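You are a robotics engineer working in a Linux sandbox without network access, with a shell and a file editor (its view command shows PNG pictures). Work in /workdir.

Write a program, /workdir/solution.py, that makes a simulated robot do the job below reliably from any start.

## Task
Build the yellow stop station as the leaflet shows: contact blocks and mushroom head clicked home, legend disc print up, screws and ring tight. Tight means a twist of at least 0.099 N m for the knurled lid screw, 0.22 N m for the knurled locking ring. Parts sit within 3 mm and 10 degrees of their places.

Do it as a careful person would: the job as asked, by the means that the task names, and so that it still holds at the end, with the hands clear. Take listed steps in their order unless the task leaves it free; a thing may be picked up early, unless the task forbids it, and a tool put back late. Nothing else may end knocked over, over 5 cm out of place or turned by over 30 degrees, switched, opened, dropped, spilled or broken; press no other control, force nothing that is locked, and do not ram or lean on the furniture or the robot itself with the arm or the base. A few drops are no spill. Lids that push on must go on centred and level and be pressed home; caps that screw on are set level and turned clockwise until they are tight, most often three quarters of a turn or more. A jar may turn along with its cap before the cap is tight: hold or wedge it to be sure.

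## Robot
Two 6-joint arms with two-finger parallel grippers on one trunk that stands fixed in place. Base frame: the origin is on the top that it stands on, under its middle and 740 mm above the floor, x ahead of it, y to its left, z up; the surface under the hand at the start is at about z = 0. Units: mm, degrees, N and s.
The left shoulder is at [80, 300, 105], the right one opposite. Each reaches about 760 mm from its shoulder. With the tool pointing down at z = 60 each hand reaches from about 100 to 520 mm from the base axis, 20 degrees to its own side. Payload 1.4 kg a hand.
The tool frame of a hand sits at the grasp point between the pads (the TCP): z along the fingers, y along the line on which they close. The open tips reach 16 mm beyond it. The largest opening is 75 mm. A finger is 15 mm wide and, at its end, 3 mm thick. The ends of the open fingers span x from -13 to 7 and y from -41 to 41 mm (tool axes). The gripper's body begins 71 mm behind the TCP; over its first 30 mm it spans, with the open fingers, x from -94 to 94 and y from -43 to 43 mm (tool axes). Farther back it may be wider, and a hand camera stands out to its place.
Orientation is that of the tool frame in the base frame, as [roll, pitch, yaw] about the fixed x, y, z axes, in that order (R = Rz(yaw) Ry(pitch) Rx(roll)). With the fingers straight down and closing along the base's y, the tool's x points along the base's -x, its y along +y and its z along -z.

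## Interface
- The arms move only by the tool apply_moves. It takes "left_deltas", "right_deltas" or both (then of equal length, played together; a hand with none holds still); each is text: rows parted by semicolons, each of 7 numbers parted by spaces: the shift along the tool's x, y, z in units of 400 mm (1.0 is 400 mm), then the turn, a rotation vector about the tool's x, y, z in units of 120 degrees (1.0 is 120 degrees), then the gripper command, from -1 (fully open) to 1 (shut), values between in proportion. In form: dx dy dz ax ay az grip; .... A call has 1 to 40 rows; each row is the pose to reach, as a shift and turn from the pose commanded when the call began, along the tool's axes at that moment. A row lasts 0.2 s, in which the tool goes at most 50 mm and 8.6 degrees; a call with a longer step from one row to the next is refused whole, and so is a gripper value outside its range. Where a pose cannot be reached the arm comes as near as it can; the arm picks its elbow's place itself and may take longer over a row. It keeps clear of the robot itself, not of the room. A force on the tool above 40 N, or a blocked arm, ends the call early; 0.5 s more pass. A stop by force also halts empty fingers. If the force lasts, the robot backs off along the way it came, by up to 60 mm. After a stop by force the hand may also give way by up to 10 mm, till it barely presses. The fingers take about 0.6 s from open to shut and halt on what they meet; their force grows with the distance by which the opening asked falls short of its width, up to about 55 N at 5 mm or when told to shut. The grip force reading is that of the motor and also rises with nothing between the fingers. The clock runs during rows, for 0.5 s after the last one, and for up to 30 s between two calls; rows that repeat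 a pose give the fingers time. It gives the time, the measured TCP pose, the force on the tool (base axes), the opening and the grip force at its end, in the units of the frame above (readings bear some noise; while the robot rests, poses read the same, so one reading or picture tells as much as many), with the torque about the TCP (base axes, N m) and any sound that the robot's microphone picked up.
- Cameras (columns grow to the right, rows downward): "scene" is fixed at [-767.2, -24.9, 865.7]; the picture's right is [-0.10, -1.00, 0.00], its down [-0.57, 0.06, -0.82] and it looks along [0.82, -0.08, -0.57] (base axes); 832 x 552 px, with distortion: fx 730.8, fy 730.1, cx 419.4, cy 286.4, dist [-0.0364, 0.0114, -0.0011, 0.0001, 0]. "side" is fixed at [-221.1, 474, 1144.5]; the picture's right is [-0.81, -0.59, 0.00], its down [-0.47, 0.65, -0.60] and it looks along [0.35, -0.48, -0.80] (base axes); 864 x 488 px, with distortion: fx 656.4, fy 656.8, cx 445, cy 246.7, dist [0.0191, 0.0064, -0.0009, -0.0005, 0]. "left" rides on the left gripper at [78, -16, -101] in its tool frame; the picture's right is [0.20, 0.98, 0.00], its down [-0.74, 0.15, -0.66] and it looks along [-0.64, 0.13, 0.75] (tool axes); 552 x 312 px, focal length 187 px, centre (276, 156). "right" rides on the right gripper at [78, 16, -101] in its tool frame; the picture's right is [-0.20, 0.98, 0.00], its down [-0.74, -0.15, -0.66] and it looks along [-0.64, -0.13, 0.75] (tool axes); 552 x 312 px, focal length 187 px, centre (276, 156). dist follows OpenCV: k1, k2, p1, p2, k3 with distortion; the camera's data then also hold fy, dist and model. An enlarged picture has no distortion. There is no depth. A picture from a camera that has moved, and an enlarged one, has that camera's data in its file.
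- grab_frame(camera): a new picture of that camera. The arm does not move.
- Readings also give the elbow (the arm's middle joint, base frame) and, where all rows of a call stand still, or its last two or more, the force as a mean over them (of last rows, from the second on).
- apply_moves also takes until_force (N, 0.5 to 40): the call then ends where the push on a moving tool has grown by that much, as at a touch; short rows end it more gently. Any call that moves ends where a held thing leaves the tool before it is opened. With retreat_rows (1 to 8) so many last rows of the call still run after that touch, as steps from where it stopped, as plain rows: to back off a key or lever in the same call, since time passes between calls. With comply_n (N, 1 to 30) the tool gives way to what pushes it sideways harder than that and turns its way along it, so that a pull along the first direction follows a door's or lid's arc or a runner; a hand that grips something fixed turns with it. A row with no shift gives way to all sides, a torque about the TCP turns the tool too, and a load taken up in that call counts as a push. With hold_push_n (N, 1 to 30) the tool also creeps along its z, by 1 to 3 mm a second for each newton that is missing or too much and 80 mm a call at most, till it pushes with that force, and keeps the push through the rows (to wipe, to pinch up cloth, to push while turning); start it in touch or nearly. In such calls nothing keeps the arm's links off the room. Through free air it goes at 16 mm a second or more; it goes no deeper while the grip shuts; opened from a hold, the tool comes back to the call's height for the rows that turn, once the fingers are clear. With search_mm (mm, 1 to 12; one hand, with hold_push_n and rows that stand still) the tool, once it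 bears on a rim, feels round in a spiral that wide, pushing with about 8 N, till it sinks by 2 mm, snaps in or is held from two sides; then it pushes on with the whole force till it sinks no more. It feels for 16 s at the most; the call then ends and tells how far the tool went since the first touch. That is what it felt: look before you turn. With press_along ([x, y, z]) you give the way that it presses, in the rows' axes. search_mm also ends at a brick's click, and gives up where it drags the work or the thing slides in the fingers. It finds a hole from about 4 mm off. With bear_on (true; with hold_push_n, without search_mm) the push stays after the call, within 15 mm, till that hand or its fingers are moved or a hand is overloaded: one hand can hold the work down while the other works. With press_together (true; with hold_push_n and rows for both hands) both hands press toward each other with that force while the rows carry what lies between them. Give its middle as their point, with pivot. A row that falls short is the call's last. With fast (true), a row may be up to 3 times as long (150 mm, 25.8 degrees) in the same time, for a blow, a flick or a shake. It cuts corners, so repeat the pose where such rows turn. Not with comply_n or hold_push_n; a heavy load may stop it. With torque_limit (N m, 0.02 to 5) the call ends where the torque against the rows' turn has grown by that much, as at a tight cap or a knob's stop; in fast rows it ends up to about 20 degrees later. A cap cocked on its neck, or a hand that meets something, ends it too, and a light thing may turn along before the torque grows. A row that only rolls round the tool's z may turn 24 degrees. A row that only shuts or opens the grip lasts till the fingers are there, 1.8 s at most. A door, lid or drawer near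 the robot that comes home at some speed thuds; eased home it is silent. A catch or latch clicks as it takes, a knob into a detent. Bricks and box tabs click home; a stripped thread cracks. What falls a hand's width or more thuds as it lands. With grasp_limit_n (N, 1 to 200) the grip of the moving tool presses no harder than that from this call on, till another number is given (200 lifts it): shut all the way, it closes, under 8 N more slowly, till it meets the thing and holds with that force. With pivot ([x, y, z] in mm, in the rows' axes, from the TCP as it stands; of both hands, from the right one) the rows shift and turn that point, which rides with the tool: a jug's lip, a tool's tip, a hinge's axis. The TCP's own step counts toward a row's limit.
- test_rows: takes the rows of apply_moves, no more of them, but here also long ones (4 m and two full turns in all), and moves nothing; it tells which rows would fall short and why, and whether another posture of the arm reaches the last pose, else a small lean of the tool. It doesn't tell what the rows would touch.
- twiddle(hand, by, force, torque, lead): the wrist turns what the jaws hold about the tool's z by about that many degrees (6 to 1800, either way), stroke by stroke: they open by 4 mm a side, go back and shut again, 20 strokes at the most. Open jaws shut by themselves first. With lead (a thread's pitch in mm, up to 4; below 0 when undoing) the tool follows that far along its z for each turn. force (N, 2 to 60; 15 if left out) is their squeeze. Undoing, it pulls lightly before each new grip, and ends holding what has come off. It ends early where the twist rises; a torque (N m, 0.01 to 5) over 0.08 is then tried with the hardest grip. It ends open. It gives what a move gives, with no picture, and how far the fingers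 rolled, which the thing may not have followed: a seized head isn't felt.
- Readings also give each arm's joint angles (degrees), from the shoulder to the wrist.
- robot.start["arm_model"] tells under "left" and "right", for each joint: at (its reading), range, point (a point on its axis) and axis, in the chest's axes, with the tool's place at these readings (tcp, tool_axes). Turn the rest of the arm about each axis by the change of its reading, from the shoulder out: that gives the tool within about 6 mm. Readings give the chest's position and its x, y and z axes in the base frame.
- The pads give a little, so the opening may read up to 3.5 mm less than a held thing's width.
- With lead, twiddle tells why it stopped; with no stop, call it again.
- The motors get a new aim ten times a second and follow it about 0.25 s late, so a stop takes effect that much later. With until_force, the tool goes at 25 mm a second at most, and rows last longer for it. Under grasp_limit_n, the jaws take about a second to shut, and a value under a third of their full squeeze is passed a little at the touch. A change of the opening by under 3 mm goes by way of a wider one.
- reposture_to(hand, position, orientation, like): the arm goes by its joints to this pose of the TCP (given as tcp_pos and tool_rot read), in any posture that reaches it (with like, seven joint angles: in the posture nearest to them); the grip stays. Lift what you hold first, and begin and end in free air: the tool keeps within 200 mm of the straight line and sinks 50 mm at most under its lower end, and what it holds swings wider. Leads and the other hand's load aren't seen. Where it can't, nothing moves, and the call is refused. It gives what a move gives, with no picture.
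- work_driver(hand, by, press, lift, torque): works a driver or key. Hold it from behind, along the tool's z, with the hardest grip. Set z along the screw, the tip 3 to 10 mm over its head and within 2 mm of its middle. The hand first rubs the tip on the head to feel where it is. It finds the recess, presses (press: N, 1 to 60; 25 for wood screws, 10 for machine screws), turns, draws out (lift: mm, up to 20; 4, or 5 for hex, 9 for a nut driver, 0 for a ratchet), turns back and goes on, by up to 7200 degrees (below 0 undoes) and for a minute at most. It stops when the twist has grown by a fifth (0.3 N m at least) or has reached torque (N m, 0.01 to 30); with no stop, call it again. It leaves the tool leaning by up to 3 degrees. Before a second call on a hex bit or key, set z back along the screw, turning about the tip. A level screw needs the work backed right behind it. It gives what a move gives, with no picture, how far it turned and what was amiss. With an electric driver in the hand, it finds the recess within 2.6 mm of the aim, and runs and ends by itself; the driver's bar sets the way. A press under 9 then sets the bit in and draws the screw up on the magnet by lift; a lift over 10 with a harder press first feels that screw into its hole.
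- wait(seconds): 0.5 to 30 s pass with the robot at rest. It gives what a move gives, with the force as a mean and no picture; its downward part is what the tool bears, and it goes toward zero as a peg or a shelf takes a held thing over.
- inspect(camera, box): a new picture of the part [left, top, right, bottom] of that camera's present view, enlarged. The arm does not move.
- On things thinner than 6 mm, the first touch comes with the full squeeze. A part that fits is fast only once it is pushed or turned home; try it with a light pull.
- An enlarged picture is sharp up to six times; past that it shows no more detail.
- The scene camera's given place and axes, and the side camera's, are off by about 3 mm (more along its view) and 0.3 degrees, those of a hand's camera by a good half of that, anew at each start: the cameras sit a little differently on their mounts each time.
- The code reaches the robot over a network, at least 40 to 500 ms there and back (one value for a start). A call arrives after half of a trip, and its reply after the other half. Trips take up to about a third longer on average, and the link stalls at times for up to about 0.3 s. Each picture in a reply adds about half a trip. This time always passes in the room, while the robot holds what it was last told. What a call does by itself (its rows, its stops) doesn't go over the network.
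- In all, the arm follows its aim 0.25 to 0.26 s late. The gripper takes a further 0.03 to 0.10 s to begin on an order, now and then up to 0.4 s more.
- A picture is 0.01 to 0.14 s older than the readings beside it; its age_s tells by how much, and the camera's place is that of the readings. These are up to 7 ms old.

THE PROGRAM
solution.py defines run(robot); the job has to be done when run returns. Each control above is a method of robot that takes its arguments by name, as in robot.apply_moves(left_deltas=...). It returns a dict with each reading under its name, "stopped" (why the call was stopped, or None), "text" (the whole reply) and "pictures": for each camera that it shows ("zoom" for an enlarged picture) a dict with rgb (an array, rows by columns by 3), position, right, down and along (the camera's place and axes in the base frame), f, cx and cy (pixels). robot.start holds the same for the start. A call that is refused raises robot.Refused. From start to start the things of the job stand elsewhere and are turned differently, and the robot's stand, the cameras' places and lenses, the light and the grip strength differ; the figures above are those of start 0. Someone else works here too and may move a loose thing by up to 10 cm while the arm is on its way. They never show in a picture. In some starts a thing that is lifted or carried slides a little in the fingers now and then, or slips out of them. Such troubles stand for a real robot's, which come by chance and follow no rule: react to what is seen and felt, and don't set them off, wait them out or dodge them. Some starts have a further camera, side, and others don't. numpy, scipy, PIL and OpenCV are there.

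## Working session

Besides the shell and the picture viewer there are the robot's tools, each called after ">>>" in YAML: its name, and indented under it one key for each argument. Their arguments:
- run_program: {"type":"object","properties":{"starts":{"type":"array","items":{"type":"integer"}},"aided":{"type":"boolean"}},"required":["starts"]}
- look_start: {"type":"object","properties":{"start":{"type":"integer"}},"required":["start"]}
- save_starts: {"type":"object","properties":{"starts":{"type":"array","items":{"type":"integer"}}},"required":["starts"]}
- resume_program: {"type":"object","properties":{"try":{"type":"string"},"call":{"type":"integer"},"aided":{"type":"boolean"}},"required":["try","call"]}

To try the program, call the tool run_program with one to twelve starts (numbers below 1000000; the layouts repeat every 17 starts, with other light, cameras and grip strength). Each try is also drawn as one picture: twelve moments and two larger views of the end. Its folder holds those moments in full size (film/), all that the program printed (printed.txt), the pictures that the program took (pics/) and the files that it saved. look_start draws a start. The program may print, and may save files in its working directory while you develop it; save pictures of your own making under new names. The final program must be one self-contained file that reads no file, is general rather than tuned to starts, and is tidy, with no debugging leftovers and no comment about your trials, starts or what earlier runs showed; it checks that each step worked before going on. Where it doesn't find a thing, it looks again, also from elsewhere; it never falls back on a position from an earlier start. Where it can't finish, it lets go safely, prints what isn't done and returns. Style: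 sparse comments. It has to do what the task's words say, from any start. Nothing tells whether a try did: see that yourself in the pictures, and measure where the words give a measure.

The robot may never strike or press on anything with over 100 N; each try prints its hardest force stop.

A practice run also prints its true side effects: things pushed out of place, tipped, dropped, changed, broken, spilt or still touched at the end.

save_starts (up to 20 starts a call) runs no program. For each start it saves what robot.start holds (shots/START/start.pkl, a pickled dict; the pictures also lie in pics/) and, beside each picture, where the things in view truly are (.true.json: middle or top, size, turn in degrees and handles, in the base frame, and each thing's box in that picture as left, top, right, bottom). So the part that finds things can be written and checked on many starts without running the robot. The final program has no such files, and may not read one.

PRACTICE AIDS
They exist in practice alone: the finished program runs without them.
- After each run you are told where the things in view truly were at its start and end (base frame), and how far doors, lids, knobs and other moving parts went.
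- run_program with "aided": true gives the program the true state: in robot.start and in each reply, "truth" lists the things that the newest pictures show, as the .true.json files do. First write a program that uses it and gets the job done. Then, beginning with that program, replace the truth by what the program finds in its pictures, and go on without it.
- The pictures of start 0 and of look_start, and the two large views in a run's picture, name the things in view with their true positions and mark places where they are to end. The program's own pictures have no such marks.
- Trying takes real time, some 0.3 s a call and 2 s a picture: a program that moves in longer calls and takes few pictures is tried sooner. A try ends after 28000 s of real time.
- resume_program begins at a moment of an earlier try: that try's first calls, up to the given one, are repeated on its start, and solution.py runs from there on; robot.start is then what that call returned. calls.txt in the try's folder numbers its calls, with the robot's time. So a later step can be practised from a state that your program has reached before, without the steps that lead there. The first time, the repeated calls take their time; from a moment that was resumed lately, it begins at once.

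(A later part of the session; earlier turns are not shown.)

View /tmp/m.png

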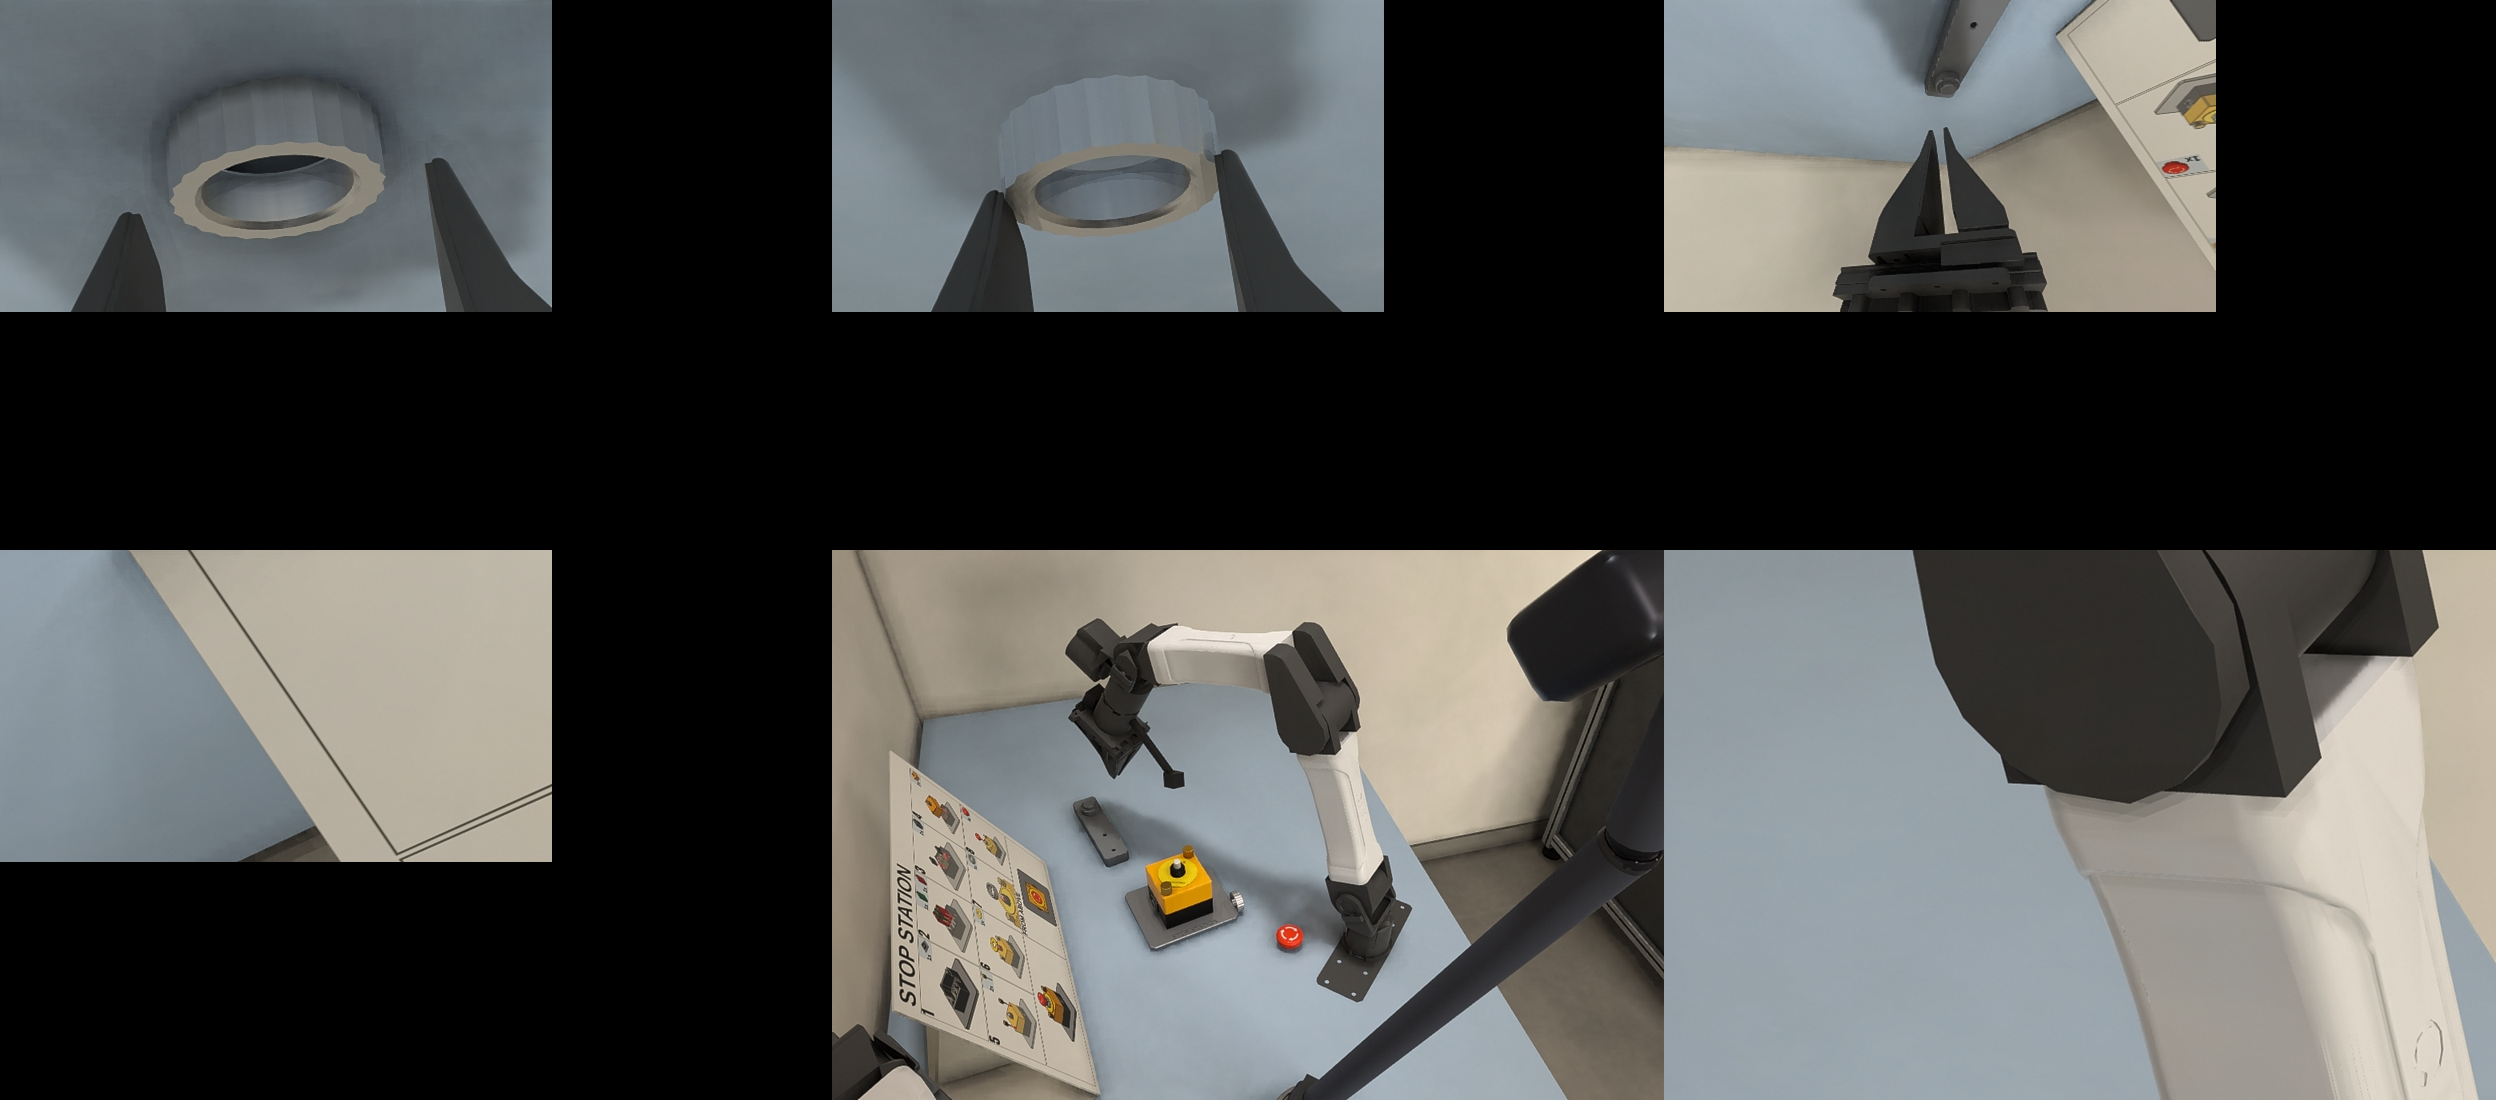

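```bash
cd /workdir && wc -l src/*.py && ls runs | tail -5 && nproc && free -g
```

```text
## Full program (src a..k), run() in k_job.py has #dbg scaffolding (final must restore `world = World(robot)`, `insist(world, survey)`). dev/noside file => even starts drop the side cam
  107 src/a_geometry.py
  145 src/b_shapes.py
  166 src/c_vision.py
  155 src/d_world.py
  196 src/e_arm.py
   95 src/f_kinds.py
  225 src/g_planning.py
  212 src/h_search.py
  143 src/i_survey.py
  161 src/j_handling.py
  231 src/k_job.py
   69 src/z_debug.py
 1905 total
021_start3
022_start14
022_start3
023_start2
023_start3
2
               total        used        free      shared  buff/cache   available
Mem:               3           0           3           0           0           3
Swap:              0           0           0
```

```bash
cd /workdir && cat src/a_geometry.py src/b_shapes.py src/c_vision.py
```

```text
"""Assembles the stop station: contact blocks, grommets, lid, screws, legend disc, ring and mushroom head.

Parts are located by fitting their outlines to pictures. Every fit also refines one Kalman filter that holds the
parts' poses together with the errors of the arms and cameras. Units are mm, degrees and N.
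"""
import collections
import contextlib
import functools
import itertools

import cv2
import numpy as np
from scipy.spatial import ConvexHull
from scipy.spatial.transform import Rotation

# ---------------------------------------------------------------------------------------------- geometry

inv, norm = np.linalg.inv, np.linalg.norm


def turn(axis, degrees):
    a, i = np.radians(degrees), "xyz".index(axis)
    j, k = (i + 1) % 3, (i + 2) % 3
    M = np.zeros(np.shape(a) + (4, 4))
    M[..., i, i] = M[..., 3, 3] = 1
    M[..., j, j] = M[..., k, k] = np.cos(a)
    M[..., k, j], M[..., j, k] = np.sin(a), -np.sin(a)
    return M


def shift(x=0.0, y=0.0, z=0.0):
    M = np.tile(np.eye(4), np.broadcast(x, y, z).shape + (1, 1))
    M[..., 0, 3], M[..., 1, 3], M[..., 2, 3] = x, y, z
    return M


def frame(axes, origin):
    return np.r_[np.c_[axes, origin], [[0, 0, 0, 1]]]


def twist(x):
    return frame(Rotation.from_rotvec(x[3:], degrees=True).as_matrix(), x[:3])


def untwist(M):
    return np.r_[M[:3, 3], Rotation.from_matrix(M[:3, :3]).as_rotvec(degrees=True)]


def adjoint(M):
    A = np.kron(np.eye(2), M[:3, :3])
    A[:3, 3:] = np.radians(np.cross(M[:3, 3], M[:3, :3].T).T)
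    return A


def move(M, points):
    return np.asarray(points) @ np.swapaxes(M[..., :3, :3], -1, -2) + M[..., None, :3, 3]


def blend(a, b, share):
    return a @ twist(share * untwist(inv(a) @ b))


def spread(pose, across, up, tilt, yaw):
    """Covariance, in a pose's own axes, of errors that are given about the vertical."""
    R = np.kron(np.eye(2), pose[:3, :3])
    return R.T @ np.diag(np.square([across, across, up, tilt, tilt, yaw])) @ R


SHOULDER = {"left": np.array([60.0, 300, 105]), "right": np.array([60.0, -300, 105])}
LOWEST, HIGHEST = np.array([-148.0, -88, 2, -88, 2, -118]), np.array([148.0, 118, 175, 88, 178, 118])
JOINT_AXES = np.array([[0, 0, 1], [0, 1, 0], [0, 1, 0], [0, 1, 0], [0, 0, -1], [1, 0, 0]])
FLANGE = turn("y", 90) @ shift(44, 0, 166.2)


def links(side, q):
    """The frames of the six joints and of the tool."""
    q = np.moveaxis(q, -1, 0)
    steps = [shift(*SHOULDER[side]) @ turn("z", q[0]), shift(20) @ turn("y", q[1]),
             shift(z=264) @ turn("y", q[2] - 90), shift(245, 0, 60) @ turn("y", q[3]),
             shift(74) @ turn("z", 90 - q[4]), turn("x", q[5]), FLANGE]
    return np.stack(list(itertools.accumulate(steps, np.matmul)), -3)


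def forward(side, q):
    return links(side, q)[..., 6, :, :]


def inverse(side, pose):
    """Joint angles for tool poses; nan where they are out of reach."""
    wrist = pose @ inv(FLANGE)
    x, y, z = np.moveaxis(wrist[..., :3, 3] - SHOULDER[side], -1, 0)
    swing = np.degrees(np.arctan2(y, x))
    L = turn("z", -swing) @ wrist
    aside = np.degrees(np.arcsin(np.clip(L[..., 1, 0], -1, 1)))
    pitch = (np.degrees(np.arctan2(-L[..., 2, 0], L[..., 0, 0])) + 90) % 360 - 90
    roll = np.degrees(np.arctan2(-L[..., 1, 2], L[..., 1, 1]))
    out, up = np.hypot(x, y) - 20 - 74 * np.cos(np.radians(pitch)), z + 74 * np.sin(np.radians(pitch))
    span, fore = np.hypot(out, up), np.hypot(245, 60)
    with np.errstate(invalid="ignore"):
        shoulder = np.degrees(np.arctan2(out, up) - np.arccos((span**2 + 264**2 - fore**2) / (2 * span * 264)))
        elbow = 180 - np.degrees(np.arccos((264**2 + fore**2 - span**2) / (2 * 264 * fore)) - np.arctan2(60, 245))
    return np.stack([swing, shoulder, elbow, pitch + 90 - shoulder - elbow, 90 - aside, roll], -1)


def jacobian(side, q, pose):
    """How a frame carried by the tool shifts and turns, in its own axes, per degree of each joint."""
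    return np.stack([adjoint(inv(pose) @ F)[:, 3:] @ a for F, a in zip(links(side, q), JOINT_AXES)], 1)
# ---------------------------------------------------------------------------------------------- shapes

COLOURS = dict(table=(120, 138, 155), black=(20, 20, 20), white=(165, 160, 150), steel=(125, 121, 118),
               red=(160, 28, 28), green=(20, 95, 50), yellow=(200, 135, 2), brass=(130, 90, 15), rubber=(66, 66, 67),
               lemon=(170, 150, 10), finger=(45, 45, 45), grey=(95, 95, 98), hole=(25, 18, 8), shade=(70, 68, 64),
               unknown=(0, 0, 0))
MATERIAL = {name: i for i, name in enumerate(COLOURS)}


class Solid:
    """The convex hull of some points. weight and crease tell how far its outline and its folds can be trusted."""

    def __init__(self, points, material, weight=1.0, crease=0.0):
        self.points = np.array(points, float).reshape(-1, 3)
        self.material, self.weight, self.crease = material, weight, crease
        hull = ConvexHull(self.points)
        planes, face = np.unique(hull.equations.round(5) + 0.0, axis=0, return_inverse=True)
        self.normals, self.offsets, face = planes[:, :3], -planes[:, 3], face.ravel()
        edges = np.concatenate([np.c_[hull.simplices[:, k - 1], hull.simplices[:, k - 2], face,
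                                      face[hull.neighbors[:, k]]] for k in range(3)])
        self.edges = edges[edges[:, 2] < edges[:, 3]]

    def moved(self, pose, weight=1.0):
        return Solid(move(pose, self.points), self.material, self.weight * weight, self.crease)


def outline_at(z, x0, x1, y0, y1, cut=0.0):
    corners = itertools.product(((x0, 1), (x1, -1)), ((y0, 1), (y1, -1)))
    return [p for (x, i), (y, j) in corners for p in ((x + i * cut, y, z), (x, y + j * cut, z))]


def box(x0, x1, y0, y1, z0, z1, material, cut=0.0, **trust):
    return Solid([outline_at(z, x0, x1, y0, y1, cut) for z in (z0, z1)], material, **trust)


def lathe(profile, material, at=np.eye(4), sides=24, **trust):
    a, grow = np.arange(sides) * 2 * np.pi / sides, 1 + (np.pi / sides)**2 / 3
    rings = [np.c_[grow * r * np.cos(a), grow * r * np.sin(a), np.full(sides, z)] for r, z in profile]
    return Solid(move(at, rings), material, **trust)


def cylinder(radius, z0, z1, material, at=np.eye(4), sides=24, **trust):
    return lathe([(radius, z0), (radius, z1)], material, at, sides, **trust)


class Model:
    def __init__(self, solids):
        self.solids = solids
        first = np.cumsum([(0, 0)] + [(len(s.points), len(s.normals)) for s in solids], 0)
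        self.points, self.firsts = np.concatenate([s.points for s in solids]), first[1:-1, 0]
        self.normals = np.concatenate([s.normals for s in solids])
        self.offsets = np.concatenate([s.offsets for s in solids])
        self.edges = np.concatenate([s.edges + k.repeat(2) for s, k in zip(solids, first)])
        self.owner = np.repeat(np.arange(len(solids)), [len(s.edges) for s in solids])
        self.centres = np.array([s.points.mean(0) for s in solids])
        self.radii = np.array([norm(s.points - c, axis=1).max() for s, c in zip(solids, self.centres)])
        self.material = np.array([MATERIAL[s.material] for s in solids])
        self.weight, self.crease = np.array([(s.weight, s.crease) for s in solids]).T
        self.sharp = np.repeat(self.weight > 0, [len(s.points) for s in solids])
        self.middle = (self.points[self.sharp].min(0) + self.points[self.sharp].max(0)) / 2
        self.size = norm(self.points - self.middle, axis=1).max()

    def cast(self, pose, rays):
        """Depth, solid and face normal that each camera ray meets first."""
        eye, ways = inv(pose)[:3, 3], np.asarray(rays) @ pose[:3, :3]
        depth, solid, normal = np.full(len(rays), np.inf), np.full(len(rays), -1), np.zeros((len(rays), 3))
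        centres = self.centres - eye
        near = (centres**2).sum(1) - (ways @ centres.T)**2 / (ways**2).sum(1)[:, None] < self.radii**2
        for i in np.flatnonzero(near.any(0)):
            s, k = self.solids[i], np.flatnonzero(near[:, i])
            slope = ways[k] @ s.normals.T
            t = (s.offsets - s.normals @ eye) / np.where(slope == 0, 1e-12, slope)
            entries = np.where(slope < 0, t, -np.inf)
            entry = entries.max(1)
            hit = (entry > 0) & (entry < np.where(slope >= 0, t, np.inf).min(1)) & (entry < depth[k] - 1e-4)
            depth[k[hit]], solid[k[hit]], normal[k[hit]] = entry[hit], i, s.normals[entries.argmax(1)[hit]]
        return depth, solid, normal


def base_solids():
    solids = [box(-70, 70, -60, 60, 0, 10, "steel", 6, weight=0), box(-36, 36, -35, 35, 10, 13.2, "black", weight=0)]
    ribs = [((-26.3, 26.3, 17.2, 20.25), (-27.2, 27.2, 18.5, 21.15)),
            ((23.15, 26.3, -20.25, 20.25), (24.45, 27.2, -21.15, 21.15)),
            ((6.15, 10.85, -19.2, 19.2), (7.45, 9.55, -18.2, 18.2))]
    for foot, top in ribs:
        solids += [box(*foot, 13.2, 18.8, "shade", weight=0.3),
                   Solid([outline_at(18.8, *foot), outline_at(20, *top)], "white")]
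    solids += [box(-37, 37, 33.2, 36, 10, 42, "black"), box(34.2, 37, -8.3, 8.3, 10, 24, "black")]
    for s in (1, -1):
        solids += [box(34.2, 37, s * 8.3, s * 33.2, 10, 42, "black"),
                   lathe([(5.25, 13), (5.25, 46.3), (4.2, 47.3)], "black", shift(28, s * 27), 12)]
    return solids + [s.moved(turn("z", 180)) for s in solids[2:]]


def block_solids(colour):
    body = [outline_at(z, -5.82 + b, 5.82 - b, -16.82 + b, 16.82 - b) for z, b in ((0, 0), (38.7, 0), (39.8, 1.1))]
    return [Solid(body, colour), box(-2.6, 2.6, -4, 4, 39.8, 43.2, "white")] + [
        cylinder(2.9, 39.8, 40.2, "steel", shift(y=y), 12) for y in (11.5, -11.5)]


def grommet_solids():
    boss = shift(z=9.6) @ turn("y", 90)
    half = [box(1.9, 4.9, -10.5, 10.5, 0, 18.8, "rubber", crease=0.4),
            lathe([(6, 4.9), (6, 6.75), (5.2, 7.55)], "rubber", boss, 16), cylinder(2.8, 6.5, 7.56, "black", boss, 12)]
    return [box(-1.9, 1.9, -7.7, 7.7, 1.9, 18.8, "rubber", crease=0.4)] + half + [s.moved(turn("z", 180)) for s in half]


def lid_solids():
    return [box(-37, 37, -35.95, 35.95, 0, 33.95, "yellow", 1.85),
            lathe([(10.3, 33.95), (10.3, 47.3), (9.3, 48.3)], "black"),
            lathe([(5, 48.3), (5, 58.5), (4, 59.5)], "white", sides=16)] + [
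        cylinder(2.1, 33, 33.96, "hole", shift(s * 28, s * 27), 12, weight=1.2) for s in (1, -1)]


def screw_solids():
    return [cylinder(7.7, 0, 13.65, "brass"), cylinder(1.7, -33.55, 0, "brass", sides=12)]


def disc_solids():
    return [cylinder(28.3, 0, 2, "lemon", sides=40), cylinder(11.1, 1, 2.01, "unknown", sides=32, weight=0.5)]


def ring_solids():
    return [cylinder(15.65, 0, 9.9, "table", sides=32, crease=0.3), cylinder(15.65, 9.9, 9.95, "steel", sides=32),
            cylinder(11.6, 9, 9.96, "table", sides=32, weight=0.25)]


def head_solids():
    return [lathe([(18.7, 10.2), (19.1, 11.2), (19.1, 17.7), (15, 21.5)], "red", sides=32),
            cylinder(11.2, 0, 10.2, "red")]


def holder_solids():
    return [box(-80, 80, -20, 20, 0, 18, "grey", 4, crease=0.5)] + [
        cylinder(2.6, 17, 18.01, "black", shift(x), 12) for x in (-65, -25)]


@functools.lru_cache(8)
def finger_model(gap):
    sections = [[(6, 0, 12.3), (6.1, 2.75, 12.3), (-6.1, 1.5, 12.3), (-6.1, 0, 12.3)],
                [(6, 0.65, -13.6), (5.95, 7.4, -13.6), (-28, 3.6, -13.6), (-28, 0.6, -13.6)],
                [(6, 3.7, -55), (6.5, 24.2, -55), (-73, 11, -55), (-73, 5, -55)]]
    sections = np.array(sections) + [0, gap / 2, 0]
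    fingers = [Solid(sections[k:k + 2] * [1, s, 1], "finger") for k in (0, 1) for s in (1, -1)]
    return Model(fingers + [box(-94, 10, -62, 62, -95, -55, "finger", weight=0)])
# ---------------------------------------------------------------------------------------------- outline fitting


def features(rgb):
    """Log brightness and two colour opponents, which shadows leave nearly unchanged."""
    r, g, b = np.moveaxis(np.asarray(rgb, np.float32), -1, 0)
    total = r + g + b + 60
    return np.stack([np.log(0.3 * r + 0.59 * g + 0.11 * b + 15), 4 * (r - g) / total, 2 * (r + g - 2 * b) / total], -1)


def expected_contrasts():
    f = features(list(COLOURS.values()))
    steps = f[:, None] - f[None]
    steps[..., 0] = np.sign(steps[..., 0]) * np.maximum(abs(steps[..., 0]) - 0.3, 0)
    return steps


CONTRAST = expected_contrasts()


def picture_pose(picture):
    axes = Rotation.from_matrix(np.c_[picture["right"], picture["down"], picture["along"]]).as_matrix()
    return frame(axes, picture["position"])


class View:
    def __init__(self, picture):
        self.rgb, self.focal = picture["rgb"], picture["f"]
        self.centre, self.size = np.array([picture["cx"], picture["cy"]]) - 0.5, np.array(self.rgb.shape[1::-1])
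        self.features = cv2.GaussianBlur(features(self.rgb), (0, 0), 0.7)

    def project(self, points):
        return points[..., :2] / np.maximum(points[..., 2:], 1) * self.focal + self.centre

    def rays(self, pixels):
        return np.c_[(np.asarray(pixels) - self.centre) / self.focal, np.ones(len(pixels))]

    def sample(self, pixels):
        u, v = np.moveaxis(pixels.astype(np.float32), -1, 0)
        return cv2.remap(self.features, u, v, cv2.INTER_LINEAR, borderMode=cv2.BORDER_REPLICATE)

    def sample_at(self, points, image, outside):
        """An image's values where a table of points appears."""
        u, v = np.moveaxis(np.clip(self.project(points), -9, 9999).astype(np.float32), -1, 0)
        return cv2.remap(image, u, v, cv2.INTER_LINEAR, borderValue=(outside,) * 4)


class Outline:
    """Points on the edges of a model that a view should show, each with the contrast to expect there."""

    def __init__(self, view, model, pose, others, spacing):
        self.view, edges, owner = view, model.edges, model.owner
        facing = model.normals @ inv(pose)[:3, 3] > model.offsets
        a, b = facing[edges[:, 2]], facing[edges[:, 3]]
        sharp = (model.normals[edges[:, 2]] * model.normals[edges[:, 3]]).sum(1) < 0.6
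        corners = move(pose, model.points)
        e = np.flatnonzero(((a != b) | (a & b & sharp & (model.crease[owner] > 0))) & (model.weight[owner] > 0)
                           & (corners[edges[:, :2], 2].min(1) > 20))
        along = view.project(corners[edges[e, 1]]) - view.project(corners[edges[e, 0]])
        length = np.minimum(norm(along, axis=1), 2000) + 1e-9
        marks = np.arange(spacing / 2, length.sum(), spacing)
        k = np.searchsorted(np.cumsum(length), marks)
        rest, e = ((np.cumsum(length)[k] - marks) / length[k])[:, None], e[k]
        points, solid = model.points[edges[e, 0]] * rest + model.points[edges[e, 1]] * (1 - rest), owner[e]
        pixels, normals = view.project(move(pose, points)), along[k, ::-1] * [1, -1] / norm(along[k], axis=1)[:, None]
        normals *= np.sign(((pixels - view.project(move(pose, model.centres))[solid]) * normals).sum(1))[:, None]

        rays = view.rays(np.r_[pixels - 1.2 * normals, pixels + 1.2 * normals])
        depth, hit, face = model.cast(pose, rays)
        material = np.where(hit < 0, MATERIAL["table"], model.material[hit])
        for other, other_pose in others:
            other_depth, other_hit, _ = other.cast(other_pose, rays)
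            nearer = other_depth < depth
            depth[nearer], hit[nearer], material[nearer] = other_depth[nearer], -1, other.material[other_hit[nearer]]
        (inner, outer), depth, face = material.reshape(2, -1), np.minimum(depth, 1e6).reshape(2, -1), np.split(face, 2)
        shown = (hit[:len(e)] == solid) & (depth[1] > move(pose, points)[:, 2] - 2.5)
        shown &= ((pixels > 3) & (pixels < view.size - 4)).all(1)
        folded = ((face[0] * face[1]).sum(1) < 0.6) | (abs(depth[0] - depth[1]) > 2.5)
        free = (inner == outer) | (inner == MATERIAL["unknown"]) | (outer == MATERIAL["unknown"])
        contrast = CONTRAST[outer, inner]
        size = norm(contrast, axis=1)
        weight = model.weight[solid] * np.where(inner == outer, model.crease[solid] * folded,
                                                np.where(free, 0.6, np.minimum(size / 0.4, 1)))
        k = shown & (weight > 0.05)
        self.points, self.normals, self.weight, self.free = points[k], normals[k], weight[k], free[k]
        self.contrast = contrast[k] / (size[k, None] + 1e-9)
        self.level = np.where(self.free, 0.03, np.clip(0.05 * size[k], 0.022, 0.07))

    def pixels(self, pose):
        return self.view.project(move(pose, self.points))

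    def response(self, gradient):
        signed = np.maximum((gradient * self.contrast[:, None]).sum(2), 0)
        return np.where(self.free[:, None], norm(gradient, axis=2), signed) / self.level[:, None]

    def best_slide(self, pose, reach):
        """The pose slid across the picture, by up to reach pixels, to where the edges match best."""
        step = max(2.0, reach / 18)
        grid = np.arange(-np.ceil(reach / step), np.ceil(reach / step) + 1) * step
        slides = np.stack(np.meshgrid(grid, grid), -1).reshape(-1, 2)
        at, out = self.pixels(pose)[:, None] + slides, 0.75 * step * self.normals[:, None]
        r = self.response((self.view.sample(at + out) - self.view.sample(at - out)) / 3)
        score = self.weight @ (r * r / (1 + r * r)) * (1 - 0.15 * (slides**2).sum(1) / reach**2)
        return shift(*slides[score.argmax()] * move(pose, self.points)[:, 2].mean() / self.view.focal) @ pose

    def find_edges(self, pose, reach):
        pixels, steps = self.pixels(pose), np.arange(-reach - 1.0, reach + 2)
        profile = self.view.sample(pixels[:, None] + steps[:, None] * self.normals[:, None])
        r = self.response((profile[:, 2:] - profile[:, :-2]) / 2)
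        a, b, c = r[:, :-2], r[:, 1:-1], r[:, 2:]
        peaks = np.where((b > a) & (b >= c) & (b > 0.4), b, 0)
        k = np.argsort(-peaks, 1)[:, :4]
        a, b, c, height = (np.take_along_axis(x, k, 1) for x in (a, b, c, peaks))
        fine = np.clip((a - c) / (2 * np.minimum(a - 2 * b + c, -1e-6)), -0.5, 0.5)
        self.found = (pixels * self.normals).sum(1)[:, None] + steps[2:-2][k] + fine
        self.strength = height**2 / (1 + height**2) * np.sqrt(height / (height[:, :1] + 1e-9))

    def misses(self, pose):
        return self.found - (self.pixels(pose) * self.normals).sum(1)[:, None]

    def pull(self, pose, sigma):
        """Information matrix and vector of the found edges, for a twist of the model in its own axes."""
        miss, X = self.misses(pose), move(pose, self.points)
        share = self.strength * np.exp(-0.5 * (miss / sigma)**2)
        total = share.sum(1)
        weight = self.weight * total / (total + 0.15) / (4 * sigma**2)
        slide = np.c_[self.normals, -(self.normals * X[:, :2]).sum(1) / X[:, 2]] * (self.view.focal / X[:, 2:])
        J = np.c_[slide @ pose[:3, :3], np.radians(np.cross(self.points, slide @ pose[:3, :3]))]
        return J.T @ (J * weight[:, None]), J.T @ (weight * (share * miss).sum(1) / (total + 1e-12))

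    def support(self, pose):
        matched = (self.strength * np.exp(-0.5 * (self.misses(pose) / 1.5)**4)).max(1)
        return float(matched @ self.weight / self.weight.sum())


class Fit:
    """A model's pose in a view, from a guess and its covariance. support is the share of its outline found."""

    def __init__(self, view, model, guess, covariance, others=(), start=None):
        self.guess, self.pose = guess, guess if start is None else start
        self.support = self.length = self.surprise = 0.0
        self.covariance, precision = covariance, inv(covariance)
        middle = guess @ shift(*model.middle)
        ray, scale = middle[:3, 3] @ guess[:3, :3], view.focal / max(middle[2, 3], 20)
        bias = np.diag(np.square([0.1, 0.1, 0.1, 0.3, 0.3, 0.3]))
        bias[:3, :3] += np.outer(ray, ray) * 0.004**2
        across = np.eye(2, 3) @ (np.eye(3) - np.outer(middle[:3, 3], [0, 0, 1]) / middle[2, 3]) @ guess[:3, :3]
        across = across @ adjoint(shift(*-model.middle))[:3]
        reach = 3 * scale * np.sqrt(np.linalg.eigvalsh(across @ covariance @ across.T)[-1])
        for sigma in ([None] if reach > 5 and start is None else []) + [4, 2.5, 1.5, 0.8]:
            self.outline = Outline(view, model, self.pose, others, 4.0 if sigma else 6.0)
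            if len(self.outline.points) < 8:
                return
            if sigma is None:
                self.pose = self.outline.best_slide(self.pose, reach)
                continue
            self.outline.find_edges(self.pose, int(2.5 * sigma + 2))
            for _ in range(4):
                H, g = self.outline.pull(self.pose, sigma)
                temper = inv(np.eye(6) + H @ bias)
                self.covariance = inv(temper @ H + precision)
                back = untwist(inv(self.pose) @ guess)
                self.pose = self.pose @ twist(self.covariance @ (temper @ g + precision @ back))
        self.support, self.length = self.outline.support(self.pose), 4 * self.outline.weight.sum() / scale
        error = untwist(inv(guess) @ self.pose)
        self.surprise = np.sqrt(error @ precision @ error)
```

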